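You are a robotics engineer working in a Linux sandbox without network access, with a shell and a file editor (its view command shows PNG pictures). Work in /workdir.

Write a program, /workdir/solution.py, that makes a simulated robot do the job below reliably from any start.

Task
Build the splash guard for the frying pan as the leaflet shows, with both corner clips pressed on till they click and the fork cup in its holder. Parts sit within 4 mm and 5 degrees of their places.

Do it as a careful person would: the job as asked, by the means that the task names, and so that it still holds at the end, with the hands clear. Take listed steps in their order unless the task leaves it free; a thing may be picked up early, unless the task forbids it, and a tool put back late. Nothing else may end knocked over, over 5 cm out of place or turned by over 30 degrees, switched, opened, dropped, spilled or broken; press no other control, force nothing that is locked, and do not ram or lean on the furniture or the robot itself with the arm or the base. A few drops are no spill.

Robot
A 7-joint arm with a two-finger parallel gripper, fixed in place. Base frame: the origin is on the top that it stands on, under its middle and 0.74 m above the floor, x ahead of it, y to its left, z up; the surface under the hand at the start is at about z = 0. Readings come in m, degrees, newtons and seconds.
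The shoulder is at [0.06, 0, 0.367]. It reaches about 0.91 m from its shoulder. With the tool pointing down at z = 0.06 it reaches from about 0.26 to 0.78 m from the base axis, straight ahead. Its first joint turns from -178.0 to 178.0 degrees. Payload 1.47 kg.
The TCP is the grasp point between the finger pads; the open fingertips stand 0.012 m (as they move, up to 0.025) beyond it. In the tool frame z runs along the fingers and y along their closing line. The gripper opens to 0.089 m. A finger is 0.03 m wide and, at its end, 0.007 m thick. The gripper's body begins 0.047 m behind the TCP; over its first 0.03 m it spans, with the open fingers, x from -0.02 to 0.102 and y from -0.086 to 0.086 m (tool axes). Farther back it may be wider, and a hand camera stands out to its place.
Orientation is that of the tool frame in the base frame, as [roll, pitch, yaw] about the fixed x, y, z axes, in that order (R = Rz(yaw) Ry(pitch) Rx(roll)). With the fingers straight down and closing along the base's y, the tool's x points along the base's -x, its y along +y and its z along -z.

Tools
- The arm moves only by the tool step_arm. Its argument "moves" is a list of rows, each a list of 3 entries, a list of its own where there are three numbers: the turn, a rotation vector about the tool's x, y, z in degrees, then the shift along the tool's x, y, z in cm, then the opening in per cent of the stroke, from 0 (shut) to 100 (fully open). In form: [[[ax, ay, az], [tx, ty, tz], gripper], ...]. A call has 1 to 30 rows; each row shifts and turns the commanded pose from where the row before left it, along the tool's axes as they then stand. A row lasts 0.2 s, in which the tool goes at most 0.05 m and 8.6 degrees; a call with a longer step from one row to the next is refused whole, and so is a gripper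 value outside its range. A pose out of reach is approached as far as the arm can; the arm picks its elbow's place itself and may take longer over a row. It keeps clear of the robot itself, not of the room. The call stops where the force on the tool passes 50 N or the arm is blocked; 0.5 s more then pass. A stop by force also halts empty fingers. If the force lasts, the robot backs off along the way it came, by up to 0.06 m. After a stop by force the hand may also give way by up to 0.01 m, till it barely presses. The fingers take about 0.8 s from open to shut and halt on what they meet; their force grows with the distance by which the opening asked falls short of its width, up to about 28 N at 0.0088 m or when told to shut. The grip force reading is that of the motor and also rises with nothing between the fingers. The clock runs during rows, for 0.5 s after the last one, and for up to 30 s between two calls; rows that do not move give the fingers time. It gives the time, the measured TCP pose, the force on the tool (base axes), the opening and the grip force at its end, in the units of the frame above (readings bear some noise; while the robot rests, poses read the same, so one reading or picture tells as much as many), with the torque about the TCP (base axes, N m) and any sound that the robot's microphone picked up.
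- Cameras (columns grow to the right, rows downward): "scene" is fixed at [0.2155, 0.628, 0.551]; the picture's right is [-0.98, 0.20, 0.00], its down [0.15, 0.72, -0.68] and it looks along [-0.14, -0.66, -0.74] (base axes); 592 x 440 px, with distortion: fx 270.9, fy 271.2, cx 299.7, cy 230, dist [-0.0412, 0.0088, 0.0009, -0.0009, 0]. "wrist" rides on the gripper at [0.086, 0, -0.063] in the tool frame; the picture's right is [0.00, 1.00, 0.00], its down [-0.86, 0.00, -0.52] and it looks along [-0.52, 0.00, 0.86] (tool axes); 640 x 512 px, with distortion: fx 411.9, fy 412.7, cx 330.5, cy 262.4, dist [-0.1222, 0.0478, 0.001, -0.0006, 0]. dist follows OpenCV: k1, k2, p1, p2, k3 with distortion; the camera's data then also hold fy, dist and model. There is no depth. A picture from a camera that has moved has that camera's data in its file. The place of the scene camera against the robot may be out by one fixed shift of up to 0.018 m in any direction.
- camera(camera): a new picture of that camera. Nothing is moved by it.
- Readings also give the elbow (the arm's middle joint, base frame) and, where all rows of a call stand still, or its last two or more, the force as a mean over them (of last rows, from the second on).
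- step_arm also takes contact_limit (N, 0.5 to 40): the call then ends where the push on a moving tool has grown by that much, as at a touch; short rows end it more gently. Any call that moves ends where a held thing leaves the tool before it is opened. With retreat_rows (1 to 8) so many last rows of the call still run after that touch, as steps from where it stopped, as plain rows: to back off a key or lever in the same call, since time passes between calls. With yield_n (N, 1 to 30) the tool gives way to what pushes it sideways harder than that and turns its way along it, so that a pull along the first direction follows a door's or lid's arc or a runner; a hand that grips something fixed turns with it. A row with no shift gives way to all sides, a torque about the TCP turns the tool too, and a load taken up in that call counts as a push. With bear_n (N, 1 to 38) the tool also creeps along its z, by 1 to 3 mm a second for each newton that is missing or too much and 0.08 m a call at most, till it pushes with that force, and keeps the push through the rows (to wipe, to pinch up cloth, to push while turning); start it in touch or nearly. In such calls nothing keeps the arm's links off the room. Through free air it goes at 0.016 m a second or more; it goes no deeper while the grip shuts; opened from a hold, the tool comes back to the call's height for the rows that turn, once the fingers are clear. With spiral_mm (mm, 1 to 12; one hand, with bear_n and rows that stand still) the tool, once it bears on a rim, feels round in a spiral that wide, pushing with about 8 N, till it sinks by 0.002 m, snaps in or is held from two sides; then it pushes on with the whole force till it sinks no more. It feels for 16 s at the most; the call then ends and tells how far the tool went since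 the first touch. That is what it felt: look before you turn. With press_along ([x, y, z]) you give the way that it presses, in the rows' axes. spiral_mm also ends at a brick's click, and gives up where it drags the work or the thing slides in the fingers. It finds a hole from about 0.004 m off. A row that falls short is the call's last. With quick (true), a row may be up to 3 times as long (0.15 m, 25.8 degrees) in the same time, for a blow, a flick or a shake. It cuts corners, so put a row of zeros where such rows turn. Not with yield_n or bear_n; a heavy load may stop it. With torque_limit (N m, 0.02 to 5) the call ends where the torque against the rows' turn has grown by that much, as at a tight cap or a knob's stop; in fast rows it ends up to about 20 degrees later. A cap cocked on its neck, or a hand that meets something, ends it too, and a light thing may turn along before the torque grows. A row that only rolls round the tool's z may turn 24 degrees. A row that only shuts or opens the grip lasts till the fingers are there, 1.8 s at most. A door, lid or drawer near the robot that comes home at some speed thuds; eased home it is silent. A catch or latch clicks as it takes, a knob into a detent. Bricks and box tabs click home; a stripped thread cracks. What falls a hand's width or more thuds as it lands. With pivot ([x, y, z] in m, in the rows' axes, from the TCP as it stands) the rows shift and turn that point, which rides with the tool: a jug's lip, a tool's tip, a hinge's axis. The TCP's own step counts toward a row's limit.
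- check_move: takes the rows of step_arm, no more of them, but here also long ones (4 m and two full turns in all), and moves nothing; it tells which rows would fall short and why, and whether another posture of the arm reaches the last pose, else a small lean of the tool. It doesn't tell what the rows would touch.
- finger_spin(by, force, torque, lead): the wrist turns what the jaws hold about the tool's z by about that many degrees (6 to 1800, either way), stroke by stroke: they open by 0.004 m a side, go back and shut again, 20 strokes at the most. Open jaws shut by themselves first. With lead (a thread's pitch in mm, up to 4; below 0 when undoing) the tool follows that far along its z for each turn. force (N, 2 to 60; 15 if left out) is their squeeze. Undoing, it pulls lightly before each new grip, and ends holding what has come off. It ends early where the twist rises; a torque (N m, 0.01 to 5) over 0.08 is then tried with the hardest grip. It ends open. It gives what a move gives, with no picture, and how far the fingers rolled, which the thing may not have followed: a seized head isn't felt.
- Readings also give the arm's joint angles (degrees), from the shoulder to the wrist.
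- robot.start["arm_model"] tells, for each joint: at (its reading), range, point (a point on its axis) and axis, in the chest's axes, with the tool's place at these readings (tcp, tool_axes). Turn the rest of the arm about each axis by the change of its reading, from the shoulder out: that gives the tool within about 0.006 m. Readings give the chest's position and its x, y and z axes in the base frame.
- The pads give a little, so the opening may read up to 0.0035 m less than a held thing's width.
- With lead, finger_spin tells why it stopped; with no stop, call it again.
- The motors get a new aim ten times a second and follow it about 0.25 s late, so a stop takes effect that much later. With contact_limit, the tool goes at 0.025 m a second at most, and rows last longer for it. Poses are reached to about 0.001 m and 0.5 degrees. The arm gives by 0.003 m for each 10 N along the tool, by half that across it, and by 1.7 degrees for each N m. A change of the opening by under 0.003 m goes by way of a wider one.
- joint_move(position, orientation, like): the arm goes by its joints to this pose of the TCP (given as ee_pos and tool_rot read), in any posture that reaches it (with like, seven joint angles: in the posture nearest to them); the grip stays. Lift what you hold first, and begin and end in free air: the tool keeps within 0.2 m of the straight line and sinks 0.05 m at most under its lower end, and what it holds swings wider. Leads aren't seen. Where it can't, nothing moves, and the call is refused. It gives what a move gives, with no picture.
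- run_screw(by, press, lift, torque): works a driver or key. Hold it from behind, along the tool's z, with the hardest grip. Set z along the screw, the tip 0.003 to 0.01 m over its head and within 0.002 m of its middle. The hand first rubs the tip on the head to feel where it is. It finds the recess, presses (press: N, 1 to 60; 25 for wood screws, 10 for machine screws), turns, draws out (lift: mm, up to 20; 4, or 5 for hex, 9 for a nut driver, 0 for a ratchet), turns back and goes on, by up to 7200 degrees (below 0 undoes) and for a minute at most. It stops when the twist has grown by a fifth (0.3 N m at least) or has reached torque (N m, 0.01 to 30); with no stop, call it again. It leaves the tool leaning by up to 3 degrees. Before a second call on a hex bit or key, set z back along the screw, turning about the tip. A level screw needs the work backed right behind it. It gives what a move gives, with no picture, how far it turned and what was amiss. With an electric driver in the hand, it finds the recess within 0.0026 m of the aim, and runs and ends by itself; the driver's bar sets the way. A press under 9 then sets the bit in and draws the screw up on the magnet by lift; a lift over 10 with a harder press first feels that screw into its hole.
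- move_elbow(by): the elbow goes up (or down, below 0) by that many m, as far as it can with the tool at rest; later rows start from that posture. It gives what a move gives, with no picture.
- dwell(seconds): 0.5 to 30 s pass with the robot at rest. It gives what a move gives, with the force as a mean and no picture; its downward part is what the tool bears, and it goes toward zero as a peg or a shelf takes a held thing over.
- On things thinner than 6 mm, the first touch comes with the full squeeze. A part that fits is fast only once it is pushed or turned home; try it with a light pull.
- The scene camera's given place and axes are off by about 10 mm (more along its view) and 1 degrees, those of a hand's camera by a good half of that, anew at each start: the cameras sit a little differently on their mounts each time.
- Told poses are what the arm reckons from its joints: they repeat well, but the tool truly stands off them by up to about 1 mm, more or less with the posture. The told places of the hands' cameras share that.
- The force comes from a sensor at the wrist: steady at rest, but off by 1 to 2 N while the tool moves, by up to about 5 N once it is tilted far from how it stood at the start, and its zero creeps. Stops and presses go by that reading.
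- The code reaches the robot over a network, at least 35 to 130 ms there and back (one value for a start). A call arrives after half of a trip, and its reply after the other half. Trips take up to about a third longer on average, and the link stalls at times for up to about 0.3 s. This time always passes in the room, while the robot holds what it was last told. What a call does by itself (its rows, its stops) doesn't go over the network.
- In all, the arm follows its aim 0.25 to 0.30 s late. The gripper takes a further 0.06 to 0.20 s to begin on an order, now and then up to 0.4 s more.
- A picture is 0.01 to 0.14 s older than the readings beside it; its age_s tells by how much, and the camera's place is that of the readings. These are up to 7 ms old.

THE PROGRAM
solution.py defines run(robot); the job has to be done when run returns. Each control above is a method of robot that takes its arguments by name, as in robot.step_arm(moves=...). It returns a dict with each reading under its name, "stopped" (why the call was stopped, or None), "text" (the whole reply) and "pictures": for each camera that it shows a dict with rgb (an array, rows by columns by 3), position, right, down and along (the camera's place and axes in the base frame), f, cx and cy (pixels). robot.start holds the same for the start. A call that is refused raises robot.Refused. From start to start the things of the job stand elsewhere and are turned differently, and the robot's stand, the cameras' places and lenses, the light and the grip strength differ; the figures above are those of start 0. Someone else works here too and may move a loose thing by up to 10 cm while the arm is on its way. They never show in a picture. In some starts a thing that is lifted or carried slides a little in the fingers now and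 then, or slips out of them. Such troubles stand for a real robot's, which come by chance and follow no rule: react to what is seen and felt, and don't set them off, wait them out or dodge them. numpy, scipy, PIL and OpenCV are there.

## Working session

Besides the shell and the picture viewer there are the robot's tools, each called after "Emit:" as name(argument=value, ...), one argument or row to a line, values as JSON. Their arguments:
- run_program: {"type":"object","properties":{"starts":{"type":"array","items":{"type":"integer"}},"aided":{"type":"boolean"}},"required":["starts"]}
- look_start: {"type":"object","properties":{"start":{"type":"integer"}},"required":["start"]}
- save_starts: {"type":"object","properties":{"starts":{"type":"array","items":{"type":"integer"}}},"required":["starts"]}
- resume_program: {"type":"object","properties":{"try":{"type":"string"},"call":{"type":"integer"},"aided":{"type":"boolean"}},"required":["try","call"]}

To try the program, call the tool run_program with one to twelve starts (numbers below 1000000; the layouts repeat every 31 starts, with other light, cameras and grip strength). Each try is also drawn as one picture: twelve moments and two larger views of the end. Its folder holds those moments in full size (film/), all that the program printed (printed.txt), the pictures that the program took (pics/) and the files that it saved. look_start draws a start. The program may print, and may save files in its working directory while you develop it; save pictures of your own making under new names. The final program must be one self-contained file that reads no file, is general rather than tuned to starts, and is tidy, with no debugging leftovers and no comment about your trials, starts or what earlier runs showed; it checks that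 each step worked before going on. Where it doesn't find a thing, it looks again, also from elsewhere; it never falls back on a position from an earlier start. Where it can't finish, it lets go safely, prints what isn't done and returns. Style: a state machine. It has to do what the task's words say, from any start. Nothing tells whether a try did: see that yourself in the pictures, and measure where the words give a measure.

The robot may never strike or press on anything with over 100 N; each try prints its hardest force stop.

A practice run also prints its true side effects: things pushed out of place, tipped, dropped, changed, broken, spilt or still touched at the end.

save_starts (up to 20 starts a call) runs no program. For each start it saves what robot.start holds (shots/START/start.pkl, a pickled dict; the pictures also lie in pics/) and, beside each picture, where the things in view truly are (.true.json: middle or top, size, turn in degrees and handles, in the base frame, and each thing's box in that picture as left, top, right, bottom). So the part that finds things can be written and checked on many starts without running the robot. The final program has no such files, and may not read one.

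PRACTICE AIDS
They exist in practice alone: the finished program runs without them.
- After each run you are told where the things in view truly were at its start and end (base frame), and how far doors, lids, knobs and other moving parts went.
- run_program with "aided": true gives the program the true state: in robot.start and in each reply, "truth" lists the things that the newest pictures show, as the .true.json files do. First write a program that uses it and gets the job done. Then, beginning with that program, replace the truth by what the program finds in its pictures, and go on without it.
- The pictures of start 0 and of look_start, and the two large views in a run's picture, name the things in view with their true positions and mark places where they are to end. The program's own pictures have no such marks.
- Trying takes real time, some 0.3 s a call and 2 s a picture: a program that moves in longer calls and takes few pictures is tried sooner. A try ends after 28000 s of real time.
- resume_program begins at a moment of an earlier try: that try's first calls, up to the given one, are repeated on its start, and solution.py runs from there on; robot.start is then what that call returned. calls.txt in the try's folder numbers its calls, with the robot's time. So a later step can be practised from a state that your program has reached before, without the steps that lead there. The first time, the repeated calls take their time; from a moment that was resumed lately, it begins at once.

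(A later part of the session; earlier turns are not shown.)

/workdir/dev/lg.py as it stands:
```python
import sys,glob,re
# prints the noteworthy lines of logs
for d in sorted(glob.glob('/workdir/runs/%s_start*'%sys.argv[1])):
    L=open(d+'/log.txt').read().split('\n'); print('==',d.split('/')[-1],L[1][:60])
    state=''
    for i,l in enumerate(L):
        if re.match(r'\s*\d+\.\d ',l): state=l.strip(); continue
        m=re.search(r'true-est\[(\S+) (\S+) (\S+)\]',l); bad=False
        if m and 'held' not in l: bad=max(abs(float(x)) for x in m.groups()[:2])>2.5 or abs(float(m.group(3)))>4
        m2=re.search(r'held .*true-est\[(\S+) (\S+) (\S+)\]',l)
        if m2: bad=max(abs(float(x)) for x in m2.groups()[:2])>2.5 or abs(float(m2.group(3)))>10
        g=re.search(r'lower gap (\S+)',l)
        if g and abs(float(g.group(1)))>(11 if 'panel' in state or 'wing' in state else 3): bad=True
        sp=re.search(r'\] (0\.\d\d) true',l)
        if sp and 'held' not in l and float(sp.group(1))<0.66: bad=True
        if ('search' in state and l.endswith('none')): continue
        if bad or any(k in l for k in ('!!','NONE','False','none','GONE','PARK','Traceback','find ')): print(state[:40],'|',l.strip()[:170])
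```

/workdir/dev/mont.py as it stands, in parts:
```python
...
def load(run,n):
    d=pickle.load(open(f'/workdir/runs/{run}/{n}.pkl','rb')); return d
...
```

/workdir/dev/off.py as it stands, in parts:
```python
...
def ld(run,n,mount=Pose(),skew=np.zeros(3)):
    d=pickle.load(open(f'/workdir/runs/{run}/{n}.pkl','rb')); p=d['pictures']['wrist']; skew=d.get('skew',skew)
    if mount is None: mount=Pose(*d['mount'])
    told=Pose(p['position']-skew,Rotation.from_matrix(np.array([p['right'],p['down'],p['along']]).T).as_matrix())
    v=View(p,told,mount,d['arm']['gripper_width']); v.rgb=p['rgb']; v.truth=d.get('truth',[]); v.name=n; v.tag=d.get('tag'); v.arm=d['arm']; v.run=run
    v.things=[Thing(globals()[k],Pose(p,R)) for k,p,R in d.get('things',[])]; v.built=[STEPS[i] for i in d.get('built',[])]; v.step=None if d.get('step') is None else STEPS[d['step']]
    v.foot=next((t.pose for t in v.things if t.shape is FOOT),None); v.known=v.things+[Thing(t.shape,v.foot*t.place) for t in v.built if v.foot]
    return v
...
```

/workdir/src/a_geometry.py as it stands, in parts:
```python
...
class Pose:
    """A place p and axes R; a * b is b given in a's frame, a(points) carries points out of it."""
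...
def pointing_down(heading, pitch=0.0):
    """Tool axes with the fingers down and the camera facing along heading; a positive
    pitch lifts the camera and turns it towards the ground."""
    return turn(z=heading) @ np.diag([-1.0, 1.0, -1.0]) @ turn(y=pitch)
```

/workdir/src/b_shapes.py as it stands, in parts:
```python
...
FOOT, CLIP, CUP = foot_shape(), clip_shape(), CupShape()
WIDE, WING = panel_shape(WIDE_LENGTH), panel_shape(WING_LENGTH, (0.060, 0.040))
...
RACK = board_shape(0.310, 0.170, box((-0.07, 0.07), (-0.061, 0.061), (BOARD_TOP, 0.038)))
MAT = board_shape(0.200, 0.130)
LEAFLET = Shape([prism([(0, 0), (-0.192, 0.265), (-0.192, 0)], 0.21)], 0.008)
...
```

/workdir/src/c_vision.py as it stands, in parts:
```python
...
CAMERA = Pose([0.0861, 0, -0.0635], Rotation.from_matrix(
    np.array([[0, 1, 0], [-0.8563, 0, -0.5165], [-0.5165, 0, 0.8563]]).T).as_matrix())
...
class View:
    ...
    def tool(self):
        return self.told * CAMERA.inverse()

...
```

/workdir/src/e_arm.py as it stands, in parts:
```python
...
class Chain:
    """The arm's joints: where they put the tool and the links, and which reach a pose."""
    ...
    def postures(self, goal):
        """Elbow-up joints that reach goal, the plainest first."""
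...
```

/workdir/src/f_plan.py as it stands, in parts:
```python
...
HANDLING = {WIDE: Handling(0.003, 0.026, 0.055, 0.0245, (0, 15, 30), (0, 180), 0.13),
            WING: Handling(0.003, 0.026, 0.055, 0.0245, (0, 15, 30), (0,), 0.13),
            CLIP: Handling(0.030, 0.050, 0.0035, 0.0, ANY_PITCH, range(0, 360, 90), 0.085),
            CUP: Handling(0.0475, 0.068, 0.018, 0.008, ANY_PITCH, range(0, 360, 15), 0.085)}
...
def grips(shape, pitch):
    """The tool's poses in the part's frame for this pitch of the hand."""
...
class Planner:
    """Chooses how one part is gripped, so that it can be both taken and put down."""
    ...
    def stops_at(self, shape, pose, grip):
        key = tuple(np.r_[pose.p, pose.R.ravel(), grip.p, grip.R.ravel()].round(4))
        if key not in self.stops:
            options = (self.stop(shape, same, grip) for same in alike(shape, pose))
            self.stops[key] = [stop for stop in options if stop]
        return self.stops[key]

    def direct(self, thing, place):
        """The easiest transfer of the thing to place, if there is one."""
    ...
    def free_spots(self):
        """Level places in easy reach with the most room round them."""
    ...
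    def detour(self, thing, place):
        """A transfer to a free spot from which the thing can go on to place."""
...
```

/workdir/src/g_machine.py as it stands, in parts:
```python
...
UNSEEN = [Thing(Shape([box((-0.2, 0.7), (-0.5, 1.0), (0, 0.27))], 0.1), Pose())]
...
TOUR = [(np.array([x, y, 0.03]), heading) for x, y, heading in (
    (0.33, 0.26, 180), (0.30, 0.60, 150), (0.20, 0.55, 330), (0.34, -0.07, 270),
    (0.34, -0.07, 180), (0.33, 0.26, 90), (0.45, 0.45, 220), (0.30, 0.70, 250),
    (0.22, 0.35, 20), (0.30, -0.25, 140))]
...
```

Emit:
run_program(
  starts=[17,18,19,21,22,23,24,25,26,28,29,30],
  aided=true,
)

```text
start 17: the program ran to its end; ended at 296 s after 159 calls; force stops 0; side effects: none; picture: runs/014_start17/film.png
truly, at the start (base frame, m): splash guard foot middle [0.33, 0.281, 0.033], turned -88.0 degrees; wide guard panel middle [0.396, -0.092, 0.083], turned 2.0 degrees; guard wing middle [0.395, -0.037, 0.083], turned -178.0 degrees; guard wing middle [0.393, 0.019, 0.083], turned -178.0 degrees; fork cup middle [0.507, 0.44, 0.043], turned 70.0 degrees; corner clip middle [0.508, 0.312, 0.012], turned 39.0 degrees; corner clip middle [0.491, 0.679, 0.012], turned 135.0 degrees; slotted panel board middle [0.395, -0.039, 0.019], turned 92.0 degrees
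truly, at the end (base frame, m): splash guard foot middle [0.33, 0.281, 0.033], turned -88.0 degrees; wide guard panel middle [0.42, 0.312, 0.091], turned 91.0 degrees; guard wing middle [0.322, 0.444, 0.091], turned 2.0 degrees; guard wing middle [0.328, 0.174, 0.091], turned 2.0 degrees; fork cup middle [0.291, 0.129, 0.053], turned 132.0 degrees; corner clip middle [0.424, 0.177, 0.164], turned 1.0 degrees; corner clip middle [0.417, 0.447, 0.164], turned 92.0 degrees
The splash guard is built.

start 18: the program ran to its end; ended at 479 s after 251 calls; force stops 0; side effects: none; picture: runs/014_start18/film.png
truly, at the start (base frame, m): splash guard foot middle [0.392, 0.17, 0.033], turned 93.0 degrees; wide guard panel middle [0.361, -0.191, 0.083], turned -3.0 degrees; guard wing middle [0.364, -0.136, 0.083], turned 177.0 degrees; guard wing middle [0.367, -0.081, 0.083], turned 177.0 degrees; fork cup middle [0.29, 0.602, 0.043], turned 130.0 degrees; corner clip middle [0.501, 0.535, 0.012], turned 99.0 degrees; corner clip middle [0.373, 0.614, 0.012], turned 125.0 degrees; splash guard leaflet middle [0.009, 0.439, 0.133], turned 108.0 degrees; teal clip board middle [0.366, 0.454, 0.004], turned 91.0 degrees
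truly, at the end (base frame, m): splash guard foot middle [0.392, 0.17, 0.033], turned 93.0 degrees; wide guard panel middle [0.302, 0.137, 0.091], turned 93.0 degrees; guard wing middle [0.391, 0.277, 0.091], turned -177.0 degrees; guard wing middle [0.406, 0.008, 0.091], turned -177.0 degrees; fork cup middle [0.427, 0.323, 0.053], turned 58.0 degrees; corner clip middle [0.31, 0.002, 0.164], turned 3.0 degrees; corner clip middle [0.294, 0.272, 0.164], turned 94.0 degrees
seat: the wing by the holder does not go into its place
seat: the wing by the holder does not go into its place
carry: the other wing has slipped out of the fingers
The splash guard is built.

start 19: the program ran to its end; ended at 271 s after 152 calls; force stops 0; side effects: none; picture: runs/014_start19/film.png
truly, at the start (base frame, m): splash guard foot middle [0.3, 0.228, 0.033], turned 90.0 degrees; wide guard panel middle [0.317, -0.136, 0.083], turned 9.0 degrees; guard wing middle [0.309, -0.081, 0.083], turned -171.0 degrees; guard wing middle [0.3, -0.027, 0.083], turned -171.0 degrees; fork cup middle [0.292, 0.484, 0.051], turned 31.0 degrees; corner clip middle [0.469, 0.197, 0.012], turned -6.0 degrees; corner clip middle [0.357, 0.678, 0.012], turned 83.0 degrees; splash guard leaflet middle [-0.041, 0.475, 0.133], turned 88.0 degrees; teal clip board middle [0.32, 0.508, 0.004], turned 90.0 degrees
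truly, at the end (base frame, m): splash guard foot middle [0.3, 0.228, 0.033], turned 90.0 degrees; wide guard panel middle [0.208, 0.201, 0.091], turned 90.0 degrees; guard wing middle [0.305, 0.066, 0.091], turned 180.0 degrees; guard wing middle [0.305, 0.336, 0.091], turned -180.0 degrees; fork cup middle [0.343, 0.38, 0.053], turned 16.0 degrees; corner clip middle [0.208, 0.336, 0.164], turned 1.0 degrees; corner clip middle [0.207, 0.066, 0.164], turned -180.0 degrees
The splash guard is built.

start 21: the program ran to its end; ended at 357 s after 204 calls; force stops 0; side effects: none; picture: runs/014_start21/film.png
truly, at the start (base frame, m): splash guard foot middle [0.352, 0.298, 0.033], turned -17.0 degrees; wide guard panel middle [0.323, -0.013, 0.083], turned 0.0 degrees; guard wing middle [0.323, 0.042, 0.083], turned -180.0 degrees; guard wing middle [0.323, 0.097, 0.083], turned -180.0 degrees; fork cup middle [0.453, 0.592, 0.043], turned -133.0 degrees; corner clip middle [0.328, 0.502, 0.012], turned 90.0 degrees; corner clip middle [0.44, 0.711, 0.012], turned 176.0 degrees; teal clip board middle [0.298, 0.61, 0.004], turned 95.0 degrees; splash guard leaflet middle [-0.032, 0.575, 0.133], turned 95.0 degrees
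truly, at the end (base frame, m): splash guard foot middle [0.352, 0.298, 0.033], turned -17.0 degrees; wide guard panel middle [0.354, 0.394, 0.091], turned -17.0 degrees; guard wing middle [0.196, 0.343, 0.091], turned 73.0 degrees; guard wing middle [0.454, 0.263, 0.091], turned 73.0 degrees; fork cup middle [0.453, 0.592, 0.043], turned -133.0 degrees; corner clip middle [0.483, 0.354, 0.164], turned 73.0 degrees; corner clip middle [0.44, 0.711, 0.012], turned 176.0 degrees; teal clip board middle [0.298, 0.61, 0.004], turned 95.0 degrees
plan: there is no grip that brings the other clip to its place
plan: there is no grip that brings the other clip to its place
plan: there is no grip that brings the other clip to its place
plan: there is no grip that brings the other clip to its place
plan: there is no grip that brings the other clip to its place
plan: there is no grip that brings the other clip to its place
plan: there is no grip that brings the other clip to its place
plan: there is no grip that brings the other clip to its place
Not done: the other clip, the fork cup

start 22: the program ran to its end; ended at 10 s after 10 calls; force stops 0; side effects: none; picture: runs/014_start22/film.png
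truly, at the start (base frame, m): splash guard foot middle [0.298, 0.235, 0.033], turned 91.0 degrees; wide guard panel middle [0.319, -0.134, 0.083], turned -7.0 degrees; guard wing middle [0.325, -0.079, 0.083], turned 173.0 degrees; guard wing middle [0.332, -0.025, 0.083], turned 173.0 degrees; fork cup middle [0.458, 0.218, 0.043], turned 46.0 degrees; corner clip middle [0.375, 0.629, 0.012], turned 3.0 degrees; corner clip middle [0.464, 0.482, 0.012], turned 20.0 degrees; slotted panel board middle [0.325, -0.082, 0.019], turned 83.0 degrees
truly, at the end (base frame, m): splash guard foot middle [0.298, 0.235, 0.033], turned 91.0 degrees; wide guard panel middle [0.319, -0.134, 0.083], turned -7.0 degrees; guard wing middle [0.325, -0.079, 0.083], turned 173.0 degrees; guard wing middle [0.332, -0.025, 0.083], turned 173.0 degrees; fork cup middle [0.458, 0.218, 0.043], turned 46.0 degrees; corner clip middle [0.375, 0.629, 0.012], turned 3.0 degrees; corner clip middle [0.464, 0.482, 0.012], turned 20.0 degrees; slotted panel board middle [0.325, -0.082, 0.019], turned 83.0 degrees
survey: there is no free way for the arm
survey: there is no free way for the arm
survey: there is no free way for the arm
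survey: there is no free way for the arm
survey: there is no free way for the arm
survey: there is no free way for the arm
survey: there is no free way for the arm
survey: there is no free way for the arm
survey: there is no free way for the arm
Not done: the wide panel, the wing by the holder, the other wing, the clip by the holder, the other clip, the fork cup

start 23: the program ran to its end; ended at 284 s after 154 calls; force stops 0; side effects: none; picture: runs/014_start23/film.png
truly, at the start (base frame, m): splash guard foot middle [0.306, 0.279, 0.033], turned 90.0 degrees; wide guard panel middle [0.326, -0.063, 0.083], turned -3.0 degrees; guard wing middle [0.329, -0.008, 0.083], turned 177.0 degrees; guard wing middle [0.332, 0.047, 0.083], turned 177.0 degrees; fork cup middle [0.408, 0.646, 0.046], turned 156.0 degrees; corner clip middle [0.467, 0.564, 0.012], turned -110.0 degrees; corner clip middle [0.452, 0.217, 0.012], turned 4.0 degrees; slotted panel board middle [0.329, -0.01, 0.019], turned 87.0 degrees
truly, at the end (base frame, m): splash guard foot middle [0.306, 0.279, 0.033], turned 90.0 degrees; wide guard panel middle [0.214, 0.252, 0.091], turned 90.0 degrees; guard wing middle [0.312, 0.117, 0.091], turned 180.0 degrees; guard wing middle [0.311, 0.387, 0.091], turned -180.0 degrees; fork cup middle [0.35, 0.431, 0.053], turned 30.0 degrees; corner clip middle [0.215, 0.117, 0.164], turned 0.0 degrees; corner clip middle [0.213, 0.387, 0.164], turned 90.0 degrees
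The splash guard is built.

start 24: the program ran to its end; ended at 286 s after 153 calls; force stops 0; side effects: none; picture: runs/014_start24/film.png
truly, at the start (base frame, m): splash guard foot middle [0.347, 0.184, 0.033], turned 89.0 degrees; wide guard panel middle [0.374, -0.187, 0.083], turned 6.0 degrees; guard wing middle [0.368, -0.132, 0.083], turned -174.0 degrees; guard wing middle [0.362, -0.077, 0.083], turned -174.0 degrees; fork cup middle [0.414, 0.62, 0.043], turned 26.0 degrees; corner clip middle [0.503, 0.21, 0.012], turned 48.0 degrees; corner clip middle [0.519, 0.383, 0.012], turned 65.0 degrees; slotted panel board middle [0.368, -0.135, 0.019], turned 96.0 degrees; teal clip board middle [0.37, 0.458, 0.004], turned 90.0 degrees
truly, at the end (base frame, m): splash guard foot middle [0.347, 0.184, 0.033], turned 89.0 degrees; wide guard panel middle [0.254, 0.159, 0.091], turned 89.0 degrees; guard wing middle [0.348, 0.021, 0.091], turned 179.0 degrees; guard wing middle [0.354, 0.291, 0.091], turned 179.0 degrees; fork cup middle [0.392, 0.334, 0.053], turned -65.0 degrees; corner clip middle [0.256, 0.294, 0.164], turned 89.0 degrees; corner clip middle [0.251, 0.024, 0.164], turned 89.0 degrees
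The splash guard is built.

start 25: the program ran to its end; ended at 629 s after 367 calls; force stops 0; side effects: none; picture: runs/014_start25/film.png
truly, at the start (base frame, m): splash guard foot middle [0.277, 0.23, 0.033], turned -78.0 degrees; wide guard panel middle [0.305, -0.128, 0.083], turned 1.0 degrees; guard wing middle [0.303, -0.073, 0.083], turned -179.0 degrees; guard wing middle [0.302, -0.018, 0.083], turned -179.0 degrees; fork cup middle [0.193, 0.51, 0.043], turned 178.0 degrees; corner clip middle [0.471, 0.172, 0.012], turned 12.0 degrees; corner clip middle [0.408, 0.547, 0.02], turned 86.0 degrees; teal clip board middle [0.347, 0.526, 0.004], turned 79.0 degrees; slotted panel board middle [0.304, -0.076, 0.019], turned 91.0 degrees
truly, at the end (base frame, m): splash guard foot middle [0.277, 0.23, 0.033], turned -78.0 degrees; wide guard panel middle [0.365, 0.261, 0.106], turned 102.0 degrees; guard wing middle [0.238, 0.389, 0.091], turned 12.0 degrees; guard wing middle [0.294, 0.123, 0.091], turned 12.0 degrees; fork cup middle [0.193, 0.51, 0.043], turned 178.0 degrees; corner clip middle [0.336, 0.411, 0.162], turned 11.0 degrees; splash guard leaflet middle [-0.066, 0.455, 0.133], turned 98.0 degrees; teal clip board middle [0.347, 0.526, 0.004], turned 79.0 degrees
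grip: the other clip is not where it was
check: the other clip is not seen in its place
check: the other clip is not seen in its place
plan: there is no grip that brings the other clip to its place
plan: there is no grip that brings the other clip to its place
plan: there is no grip that brings the other clip to its place
plan: there is no grip that brings the other clip to its place
plan: there is no grip that brings the other clip to its place
Not done: the other clip, the fork cup

start 26: the program ran to its end; ended at 268 s after 170 calls; force stops 0; side effects: none; picture: runs/014_start26/film.png
truly, at the start (base frame, m): splash guard foot middle [0.386, 0.216, 0.033], turned 3.0 degrees; wide guard panel middle [0.378, -0.085, 0.083], turned -9.0 degrees; guard wing middle [0.386, -0.03, 0.083], turned 171.0 degrees; guard wing middle [0.395, 0.024, 0.083], turned 171.0 degrees; fork cup middle [0.516, 0.427, 0.043], turned 169.0 degrees; corner clip middle [0.362, 0.392, 0.012], turned 156.0 degrees; corner clip middle [0.385, 0.674, 0.012], turned 171.0 degrees; slotted panel board middle [0.386, -0.033, 0.019], turned 81.0 degrees
truly, at the end (base frame, m): splash guard foot middle [0.386, 0.216, 0.033], turned 3.0 degrees; wide guard panel middle [0.353, 0.306, 0.091], turned 3.0 degrees; guard wing middle [0.386, -0.03, 0.083], turned 171.0 degrees; guard wing middle [0.394, 0.018, 0.083], turned 171.0 degrees; fork cup middle [0.516, 0.427, 0.043], turned 169.0 degrees; corner clip middle [0.362, 0.392, 0.012], turned 156.0 degrees; corner clip middle [0.385, 0.674, 0.012], turned 171.0 degrees; slotted panel board middle [0.386, -0.033, 0.019], turned 81.0 degrees
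carry: the wing by the holder has slipped out of the fingers
plan: there is no grip that brings the wing by the holder to its place
plan: there is no grip that brings the wing by the holder to its place
plan: there is no grip that brings the wing by the holder to its place
plan: there is no grip that brings the wing by the holder to its place
plan: there is no grip that brings the wing by the holder to its place
plan: there is no grip that brings the wing by the holder to its place
plan: there is no grip that brings the wing by the holder to its place
Not done: the wing by the holder, the other wing, the clip by the holder, the other clip, the fork cup

start 28: the program ran to its end; ended at 278 s after 153 calls; force stops 0; side effects: none; picture: runs/014_start28/film.png
truly, at the start (base frame, m): splash guard foot middle [0.346, 0.263, 0.033], turned 89.0 degrees; wide guard panel middle [0.355, -0.083, 0.083], turned -4.0 degrees; guard wing middle [0.359, -0.028, 0.083], turned 176.0 degrees; guard wing middle [0.362, 0.027, 0.083], turned 176.0 degrees; fork cup middle [0.2, 0.502, 0.043], turned 135.0 degrees; corner clip middle [0.349, 0.708, 0.012], turned 97.0 degrees; corner clip middle [0.512, 0.459, 0.012], turned -11.0 degrees; slotted panel board middle [0.358, -0.03, 0.019], turned 86.0 degrees
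truly, at the end (base frame, m): splash guard foot middle [0.346, 0.263, 0.033], turned 89.0 degrees; wide guard panel middle [0.254, 0.237, 0.091], turned 89.0 degrees; guard wing middle [0.349, 0.101, 0.091], turned 179.0 degrees; guard wing middle [0.352, 0.371, 0.091], turned 179.0 degrees; fork cup middle [0.391, 0.414, 0.053], turned 90.0 degrees; corner clip middle [0.252, 0.102, 0.164], turned 179.0 degrees; corner clip middle [0.255, 0.372, 0.164], turned -1.0 degrees
The splash guard is built.

start 29: the program ran to its end; ended at 282 s after 153 calls; force stops 0; side effects: none; picture: runs/014_start29/film.png
truly, at the start (base frame, m): splash guard foot middle [0.301, 0.232, 0.033], turned 90.0 degrees; wide guard panel middle [0.327, -0.125, 0.083], turned -3.0 degrees; guard wing middle [0.331, -0.07, 0.083], turned 177.0 degrees; guard wing middle [0.334, -0.015, 0.083], turned 177.0 degrees; fork cup middle [0.466, 0.447, 0.043], turned -132.0 degrees; corner clip middle [0.346, 0.714, 0.012], turned -148.0 degrees; corner clip middle [0.272, 0.669, 0.012], turned -51.0 degrees; slotted panel board middle [0.33, -0.072, 0.019], turned 87.0 degrees
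truly, at the end (base frame, m): splash guard foot middle [0.301, 0.232, 0.033], turned 90.0 degrees; wide guard panel middle [0.209, 0.205, 0.091], turned 90.0 degrees; guard wing middle [0.307, 0.069, 0.091], turned -180.0 degrees; guard wing middle [0.305, 0.34, 0.091], turned -180.0 degrees; fork cup middle [0.343, 0.384, 0.053], turned -102.0 degrees; corner clip middle [0.209, 0.07, 0.164], turned 90.0 degrees; corner clip middle [0.208, 0.34, 0.164], turned 0.0 degrees
The splash guard is built.

start 30: the program ran to its end; ended at 279 s after 151 calls; force stops 0; side effects: none; picture: runs/014_start30/film.png
truly, at the start (base frame, m): splash guard foot middle [0.35, 0.278, 0.033], turned 90.0 degrees; wide guard panel middle [0.351, -0.088, 0.083], turned -9.0 degrees; guard wing middle [0.36, -0.034, 0.083], turned 171.0 degrees; guard wing middle [0.369, 0.021, 0.083], turned 171.0 degrees; fork cup middle [0.515, 0.532, 0.043], turned 176.0 degrees; corner clip middle [0.405, 0.521, 0.02], turned 75.0 degrees; corner clip middle [0.511, 0.353, 0.012], turned 101.0 degrees; splash guard leaflet middle [-0.008, 0.525, 0.133], turned 93.0 degrees; teal clip board middle [0.355, 0.561, 0.004], turned 82.0 degrees
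truly, at the end (base frame, m): splash guard foot middle [0.35, 0.278, 0.033], turned 90.0 degrees; wide guard panel middle [0.258, 0.252, 0.091], turned 90.0 degrees; guard wing middle [0.355, 0.116, 0.091], turned 180.0 degrees; guard wing middle [0.355, 0.386, 0.091], turned 180.0 degrees; fork cup middle [0.392, 0.429, 0.053], turned 116.0 degrees; corner clip middle [0.257, 0.117, 0.164], turned 1.0 degrees; corner clip middle [0.258, 0.387, 0.164], turned 90.0 degrees
The splash guard is built.
```

```bash
cd /workdir; python3 dev/lg.py 014 | grep -v "no grip\|no free way\| foot \[.*tilt 0/0$" | cut -c1-200 | awk '/^==/{n=0; h=$0; next} {n++; if(n==1) print h; if(n<=14) print}'
```

```text
== 014_start17    mount [-3.89   3.309  6.537] [ 0.202 -0.34   0.758] skew 
170.3 check    v19 the other wing | at_place the other wing True [-0.508 -0.314  0.219] [ 0.1 -0.   0. ] 0.90 true-est[-2.6 0.7 -0.2] tilt 0/0
222.1 seat     v26 the other clip | lower gap 6.7 xy [0.827 1.859] F [-0.5, -1.0, 2.0]  stopped in row 4: the force on the tool chang
222.1 seat     v26 the other clip | lower gap 5.8 xy [2.027 4.159] F [-3.0, -4.5, 20.5]  no stop
== 014_start18    mount [0.386 6.173 1.655] [ 0.675 -0.113 -0.304] skew [-0
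114.4 seat     v14 the wing by the holde | lower gap 37.0 xy [0.139 0.286] F [-0.2, -0.3, 0.2]  stopped in row 2: the force on the tool chang
114.4 seat     v14 the wing by the holde | !! Setback the wing by the holder does not go into its place [0.3887, 0.2767, 0.3353] 0.0029
127.8 recover  v15 the wing by the holde | lower gap 37.6 xy [-0.735  0.269] F [-0.8, -0.2, 0.8]  stopped in row 8: the force on the tool chang
142.8 search   v15 the wing by the holde | find guard wing ('guard wing', array([ 0.366, -0.081,  0.083]), 2, 0.89, 'true-est[-0.4 0.5 -0.5] tilt 2/2')
184.8 seat     v21 the wing by the holde | lower gap 34.5 xy [0.29  0.182] F [0.0, 0.2, 0.6]  stopped in row 2: the force on the tool chang
184.8 seat     v21 the wing by the holde | !! Setback the wing by the holder does not go into its place [0.3878, 0.2761, 0.3345] 0.0029
197.4 recover  v22 the wing by the holde | lower gap 34.0 xy [-0.177  0.247] F [-0.5, 0.0, 1.0]  stopped in row 8: the force on the tool chang
213.0 search   v22 the wing by the holde | find guard wing ('guard wing', array([ 0.367, -0.079,  0.083]), 3, 0.81, 'true-est[-0.1 -0.6 0.3] tilt 3/4')
299.4 carry    v32 the other wing | !! Mishap the other wing has slipped out of the fingers [0.3685, -0.0768, 0.2626] 0.0
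304.6 search   v32 the other wing | find guard wing ('guard wing', array([ 0.363, -0.08 ,  0.083]), 3, 0.91, 'true-est[-0.4 0.3 -0.3] tilt 3/3')
== 014_start24    mount [-0.336 -6.652  2.048] [0.271 0.679 0.361] skew [ 0
221.3 seat     v26 the other clip | lower gap 3.7 xy [ 1.021 -0.647] F [0.2, -0.1, 1.4] snap stopped in row 4: the force on the tool chang
== 014_start25    mount [0.08  4.081 8.547] [ 0.196  0.41  -0.176] skew [ 0
210.3 grip     v25 the other clip | over v25 NONE true-est[-26.0 65.3 -0.4] tilt 0/0
210.3 grip     v25 the other clip | !! Mishap the other clip is not where it was [0.4715, 0.1716, 0.0409] 0.05
220.1 search   v26 the other clip | find corner clip ('corner clip', array([0.446, 0.236, 0.012]), 0, 0.82, 'true-est[0.2 0.8 -0.0] tilt 0/0')
269.1 check    v33 the other clip | at_place the other clip none
269.1 check    v33 the other clip | at_place the other clip none
269.1 check    v33 the other clip | !! Setback the other clip is not seen in its place [0.3023, 0.4703, 0.46] 0.05
278.8 search   v36 the other clip | at_place the other clip False [-0.996 -4.195 -0.535] [-0.   0.  -0.1] 0.55 true-est[2.8 -1.3 -0.5] tilt 0/12
302.8 check    v38 the other clip | at_place the other clip none
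302.8 check    v38 the other clip | at_place the other clip False [-2.887 -3.466  0.717] [ 4.  -5.1 -2.3] 0.71 true-est[0.8 0.1 -2.7] tilt 7/12
325.0 check    v41 the other clip | at_place the other clip none
325.0 check    v41 the other clip | at_place the other clip False [-2.738 -3.621  0.605] [ 4.5 -5.1 -2.2] 0.71 true-est[1.0 -0.1 -2.6] tilt 7/12
347.2 check    v44 the other clip | at_place the other clip none
347.2 check    v44 the other clip | at_place the other clip False [-2.985 -3.688  0.712] [ 4.1 -6.1 -1.9] 0.71 true-est[0.8 -0.2 -2.7] tilt 7/13
369.4 check    v47 the other clip | at_place the other clip none
== 014_start26    mount [1.864 1.322 6.357] [-0.202  0.056  0.06 ] skew [-1
71.1 seat     v10 the wide panel | lower gap 13.6 xy [ 0.438 -0.184] F [-0.4, -0.1, 0.3]  stopped in row 9: the force on the tool chang
106.2 carry    v14 the wing by the holde | !! Mishap the wing by the holder has slipped out of the fingers [0.3939, 0.0249, 0.3356] 0.0
111.4 search   v14 the wing by the holde | find guard wing ('guard wing', array([0.393, 0.017, 0.084]), 3, 0.94, 'true-est[1.5 0.8 -0.6] tilt 3/3')
220.1 examine  v38 the wing by the holde | face v38 [-0.2 -0.4  0. ] 0.80 true-est[1.0 2.6 -0.5] tilt 3/2
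== 014_start28    mount [ 4.116 -2.796 -8.74 ] [-0.246  0.034  0.527] skew 
262.8 inspect  v32 | at_place the clip by the holder True [ 0.111  0.792 -0.026] [-0.   0.  -0.1] 0.64 true-est[1.3 0.1 0.0] tilt 0/0
```

View /workdir/runs/014_start25/film.png

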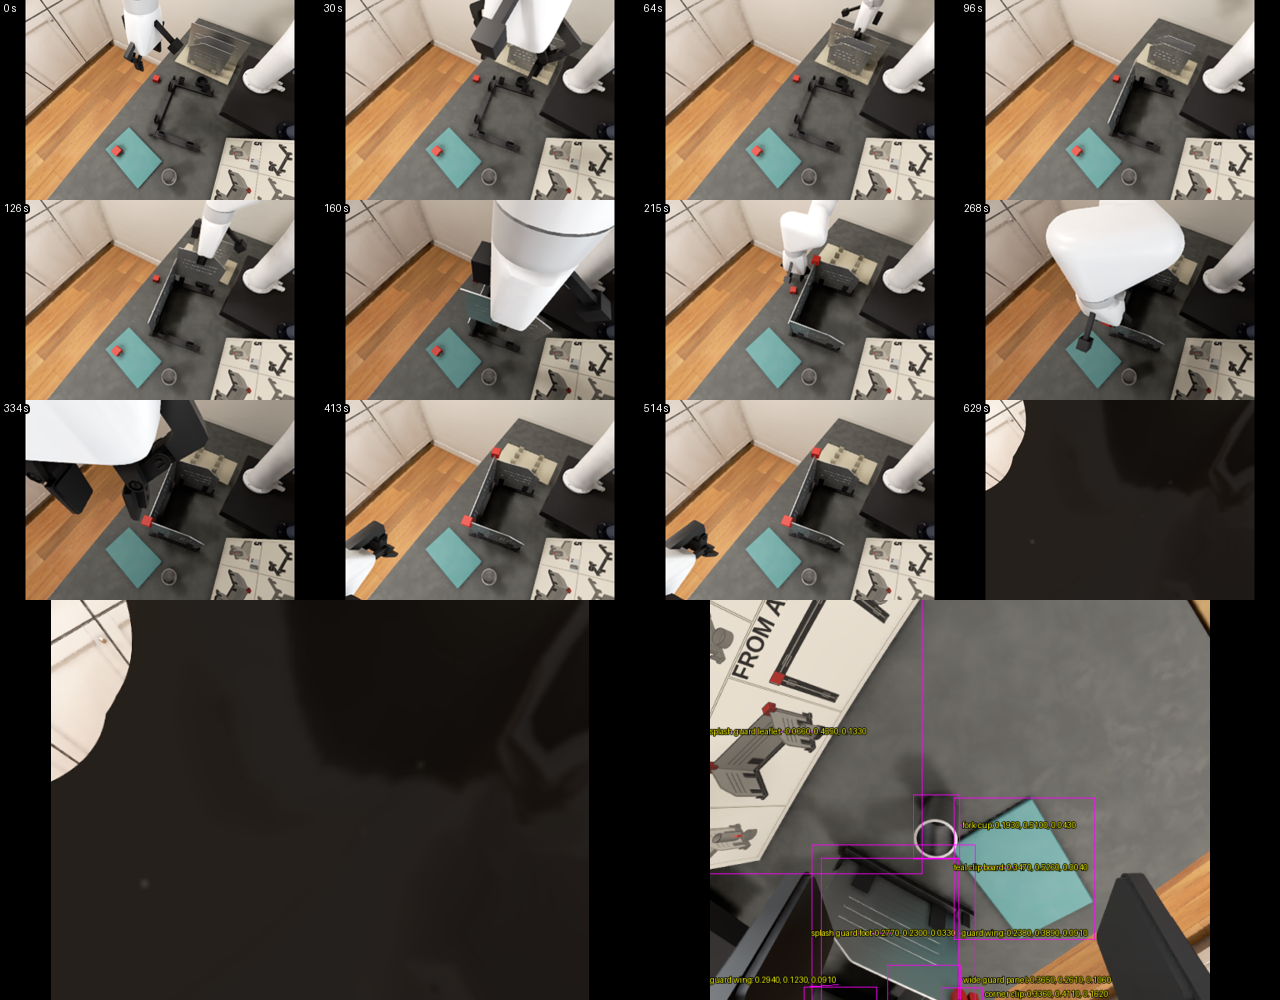

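```bash
cd /workdir; sed -n '/^ 220.1/,/^ 302.8/p' runs/014_start25/log.txt | cut -c1-190; python3 - <<'E'
exec(open('/workdir/dev/off.py').read())
for i in list(range(23,36)):
    v=ld('014_start25','v%02d'%i,None); print(v.name,v.tag,v.tool.p,[(t['centre'],t['tilt']) for t in v.truth if t['name'] in('wide guard panel',)])
E
```

```text
 220.1 search   v26 the other clip
   at_place the other clip none
   find corner clip ('corner clip', array([0.446, 0.236, 0.012]), 0, 0.82, 'true-est[0.2 0.8 -0.0] tilt 0/0')
 239.9 examine  v30 the other clip
 239.9 plan     v30 the other clip
   from [0.446 0.236 0.012] tilt 0 to [0.333 0.407 0.164] lean 0 0 cost 42 
 239.9 approach v30 the other clip
   over v30 [0.5 0.7 0.5] 0.82 true-est[-0.3 0.1 -0.5] tilt 0/0
 245.2 grip     v31 the other clip
   over v31 [-0.2 -0.1  1. ] 0.81 true-est[-0.2 0.2 -1.5] tilt 0/0
   width 0.03 held [ 0.421 -0.     0.162]
 252.6 carry    v32 the other clip
 258.1 seat     v32 the other clip
   foot [0.117 0.045] 0.02 true-est[0.9 1.3 -0.0] tilt 0/0 | held [ 0.3  0.1 -0.8] [ 0.  0. -0.] true-est[-0.4 -0.1 -1.7] tilt 0/0
   lower gap 1.5 xy [2.058 1.956] F [0.1, -0.4, 1.1]  stopped in row 4: the force on the tool chang
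   lower gap 1.3 xy [2.958 3.556] F [-1.4, -1.1, 11.5]  no stop
 269.1 check    v33 the other clip
   at_place the other clip none
   at_place the other clip none
   !! Setback the other clip is not seen in its place [0.3023, 0.4703, 0.46] 0.05
 278.8 recover  v36 the other clip
 278.8 search   v36 the other clip
   at_place the other clip False [-0.996 -4.195 -0.535] [-0.   0.  -0.1] 0.55 true-est[2.8 -1.3 -0.5] tilt 0/12
 289.4 press    v38 the other clip
   lower gap -0.6 xy [0.048 0.757] F [-2.1, -3.1, 9.9]  no stop
 302.8 check    v38 the other clip
v23 check [0.39 0.14 0.24] [([0.361, 0.276, 0.091], 0)]
v24 approach [0.47 0.17 0.12] [([0.36, 0.276, 0.091], 1)]
v25 grip [0.47 0.17 0.04] [([0.36, 0.276, 0.091], 1)]
v26 search [0.4  0.4  0.46] [([0.364, 0.26, 0.106], 6)]
v27 search [0.3  0.47 0.46] [([0.364, 0.26, 0.106], 6)]
v28 search [0.53 0.13 0.31] [([0.364, 0.26, 0.106], 6)]
v29 search [0.48 0.24 0.31] [([0.364, 0.26, 0.106], 6)]
v30 approach [0.45 0.24 0.12] [([0.364, 0.26, 0.106], 6)]
v31 grip [0.45 0.24 0.04] [([0.364, 0.26, 0.106], 6)]
v32 seat [0.33 0.41 0.24] [([0.364, 0.26, 0.106], 6)]
v33 check [0.33 0.41 0.24] [([0.365, 0.261, 0.106], 7)]
v34 check [0.4  0.4  0.46] [([0.365, 0.261, 0.106], 7)]
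v35 check [0.3  0.47 0.46] [([0.365, 0.261, 0.106], 7)]
```

```bash
cd /workdir; grep "held" runs/014_start18/log.txt | grep foot | cut -c60-190; cat > dev/t10.py <<'E'
exec(open('/workdir/dev/off.py').read())
run,n=sys.argv[1].split(':'); v=ld(run,n,None); s=run.split('start')[1]
class A: pass
st=pickle.load(open(f'/workdir/shots/{int(s)%31}/start.pkl','rb')); arm=A(); arm.chain=ch=Chain(st); arm.joints=np.array(v.arm['joint angles'])
step=v.step; place=v.foot*step.place; print(step.name,place.p,place.yaw)
KEY={FOOT:'FOOT',RACK:'RACK',MAT:'MAT',LEAFLET:'LEAFLET',WIDE:'WIDE',WING:'WING',CLIP:'CLIP',CUP:'CUP'}
print([(KEY[t.shape],t.pose.p,round(t.pose.yaw)) for t in v.known])
for thing in [t for t in v.things if t.shape is step.shape]:
    P=Planner(arm,[k for k in v.known if k is not thing],[])
    for pitch in HANDLING[step.shape].pitches[:9]:
        for g in grips(step.shape,pitch):
            print(thing.pose.p,pitch,'pick',[round(s.cost) for s in P.stops_at(step.shape,thing.pose,g)],'put',[round(s.cost) for s in P.stops_at(step.shape,place,g)])
    t=P.direct(thing,place); print('direct',t and t.cost); t=t or P.detour(thing,place); print(t and t.place.pose.p,P.free_spots())
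E
ls runs/014_start21 | tail -1; python3 dev/t10.py 014_start21:v30; python3 dev/t10.py 014_start26:v18
```

```text
 | held [ 0.2  0.  -0.1] [0. 0. 0.] true-est[0.1 -1.5 0.6] tilt 0/0
| held [ 0.5 -0.   0.1] [0. 0. 0.] true-est[0.0 -0.2 -36.9] tilt 0/0
 | held [ 0.6 -0.   0.6] [0. 0. 0.] true-est[-1.3 1.1 -34.4] tilt 0/0
0 | held [ 0.3 -0.   0.1] [0. 0. 0.] true-est[-0.0 -0.0 1.0] tilt 0/0
 | held [-0.4  0.   0.6] [0. 0. 0.] true-est[-0.2 -0.5 -0.4] tilt 0/0
 | held [1.  0.5 2.3] [ 0.  0. -0.] true-est[0.7 0.5 -1.0] tilt 0/1
0 | held [0.  0.5 0.4] [ 0.  0. -0.] true-est[0.8 -0.8 -0.7] tilt 0/0
0 | held [-0.6  0.5  0.5] [0.  0.1 0. ] true-est[1.5 -0.6 0.6] tilt 0/0
v51.pkl
the other clip [0.23 0.43 0.16] -107.42550478221307
[('LEAFLET', array([0.06, 0.59, 0.  ]), 5), ('RACK', array([ 0.32,  0.04, -0.  ]), 0), ('MAT', array([ 0.3 ,  0.61, -0.  ]), 5), ('CUP', array([0.45, 0.59, 0.04]), 0), ('CLIP', array([0.44, 0.71, 0.01]), -5), ('FOOT', array([0.35, 0.39, 0.  ]), -107), ('WIDE', array([0.35, 0.39, 0.09]), -17), ('WING', array([0.45, 0.26, 0.09]), -107), ('WING', array([0.2 , 0.34, 0.09]), -107), ('CLIP', array([0.48, 0.35, 0.16]), -107)]
[0.44 0.71 0.01] 0 pick [] put [17, 17, 57, 17]
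[0.44 0.71 0.01] -15 pick [] put [33, 33, 83, 33]
[0.44 0.71 0.01] 15 pick [] put [32, 33, 62, 33]
[0.44 0.71 0.01] -30 pick [] put [48, 50, 72, 50]
[0.44 0.71 0.01] 30 pick [] put [99, 50, 74, 50]
[0.44 0.71 0.01] -45 pick [] put [64, 66]
[0.44 0.71 0.01] 45 pick [] put [66, 66, 89, 66]
[0.44 0.71 0.01] -60 pick [] put [82]
[0.44 0.71 0.01] 60 pick [] put [82]
direct None
None [array([ 0.4 , -0.3 ,  0.03]), array([0.26, 0.6 , 0.03]), array([ 0.4 , -0.22,  0.03])]
the wing by the holder [0.49 0.22 0.09] -86.73505406602192
[('LEAFLET', array([0.11, 0.52, 0.  ]), 15), ('RACK', array([ 0.38, -0.03, -0.  ]), 171), ('MAT', array([ 0.35,  0.55, -0.  ]), 175), ('CUP', array([0.52, 0.42, 0.04]), 0), ('CLIP', array([0.36, 0.39, 0.01]), -24), ('CLIP', array([0.39, 0.67, 0.01]), -7), ('FOOT', array([0.35, 0.31, 0.  ]), -87), ('WING', array([ 0.38, -0.03,  0.08]), -9), ('WING', array([0.39, 0.02, 0.08]), -9), ('WIDE', array([0.35, 0.31, 0.09]), 3)]
[ 0.38 -0.03  0.08] 0 pick [] put [0]
[ 0.38 -0.03  0.08] 0 pick [] put [0]
[ 0.38 -0.03  0.08] 15 pick [] put [16]
[ 0.38 -0.03  0.08] 15 pick [] put [16]
[ 0.38 -0.03  0.08] 30 pick [] put [32]
[ 0.38 -0.03  0.08] 30 pick [] put [35]
direct None
None [array([ 0.4 , -0.3 ,  0.03]), array([ 0.32, -0.3 ,  0.03]), array([ 0.24, -0.3 ,  0.03])]
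[0.39 0.02 0.08] 0 pick [] put [0]
[0.39 0.02 0.08] 0 pick [] put [0]
[0.39 0.02 0.08] 15 pick [] put [16]
[0.39 0.02 0.08] 15 pick [] put [16]
[0.39 0.02 0.08] 30 pick [] put [32]
[0.39 0.02 0.08] 30 pick [] put [35]
direct None
None [array([ 0.4 , -0.3 ,  0.03]), array([ 0.32, -0.3 ,  0.03]), array([ 0.24, -0.3 ,  0.03])]
```

```bash
cd /workdir; cat runs/014_start22/log.txt | head -5; cat runs/014_start22/calls.txt | head -12; python3 - <<'E'
exec(open('/workdir/dev/off.py').read())
st=pickle.load(open('shots/22/start.pkl','rb')); ch=Chain(st)
import os
V=[ld('014_start22',f[-7:-4]) for f in sorted(glob.glob('runs/014_start22/v*.pkl'))]
for v in V: print(v.tool.p,v.arm['joint angles'])
start=np.array(V[-1].arm['joint angles'])
for target,heading in TOUR[:3]:
    R=pointing_down(heading,10); goal=Pose(target-R@CAMERA([0,0,.44]),R)
    for j in ch.postures(goal):
        room=lambda q:ch.room(q,.089,UNSEEN)
        print(j,room(j),[round(room(q),3) for q in np.linspace(start,j,7)]);break
E
```

```text
   0.0 survey   v00 
   !! Setback there is no free way for the arm [0.459, -0.0587, 0.3502] 0.0888
   1.0 recover  v00 
   1.0 survey   v00 
   !! Setback there is no free way for the arm [0.459, -0.0586, 0.3501] 0.0888
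1 1.0 s step_arm
2 2.0 s step_arm
3 3.0 s step_arm
4 4.1 s step_arm
5 5.1 s step_arm
6 6.2 s step_arm
7 7.2 s step_arm
8 8.2 s step_arm
9 9.3 s step_arm
10 10.3 s step_armTraceback (most recent call last):
  File "<stdin>", line 6, in <module>
IndexError: list index out of range
```

```bash
cd /workdir && ls && ls src dev runs 2>/dev/null | head -100 && cat mk.sh && wc -l src/*.py
```

```text
dev
mk.sh
pics
runs
shots
solution.py
src
start0
tab.py
tab.txt
dev:
base.py
e1.py
e2.py
e3.py
e4.py
e5.py
e6.py
e7.py
ff.pkl
fitfoot.py
geo.py
harness.py
kin0.py
lg.py
m1.py
mont.py
off.py
ortho.py
t1.py
t10.py
t2.py
t3.py
t4.py
t5.py
t6.py
t7.py
t8.py
t9.py

runs:
002_start1
004_start1
005_start1
006_start1
007_start1
008_start0
008_start2
008_start3
008_start4
008_start5
008_start6
009_start6
010_start10
010_start11
010_start12
010_start14
010_start20
010_start21
010_start23
010_start25
010_start27
010_start3
010_start6
010_start7
011_start0
011_start3
011_start5
012_start0
012_start14
012_start2
012_start20
012_start27
012_start3
013_start1
013_start10
013_start11
013_start12
013_start13
013_start15
013_start16
013_start4
013_start6
013_start7
013_start8
013_start9
014_start17
014_start18
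014_start19
014_start21
014_start22
014_start23
014_start24
014_start25
014_start26
014_start28
014_start29
014_start30

src:
a_geometry.py
b_shapes.py
c_vision.py
d_find.py
e_arm.py
f_plan.py
g_machine.py
#!/bin/bash
cd /workdir
if [ "$1" = final ]; then cat src/[a-y]_*.py > solution.py; else cat src/[a-y]_*.py dev/harness.py > solution.py; fi
python3 -c "import solution" && rm -rf __pycache__ && wc -l solution.py
   88 src/a_geometry.py
  146 src/b_shapes.py
  244 src/c_vision.py
  218 src/d_find.py
  236 src/e_arm.py
  137 src/f_plan.py
  396 src/g_machine.py
 1465 total
```

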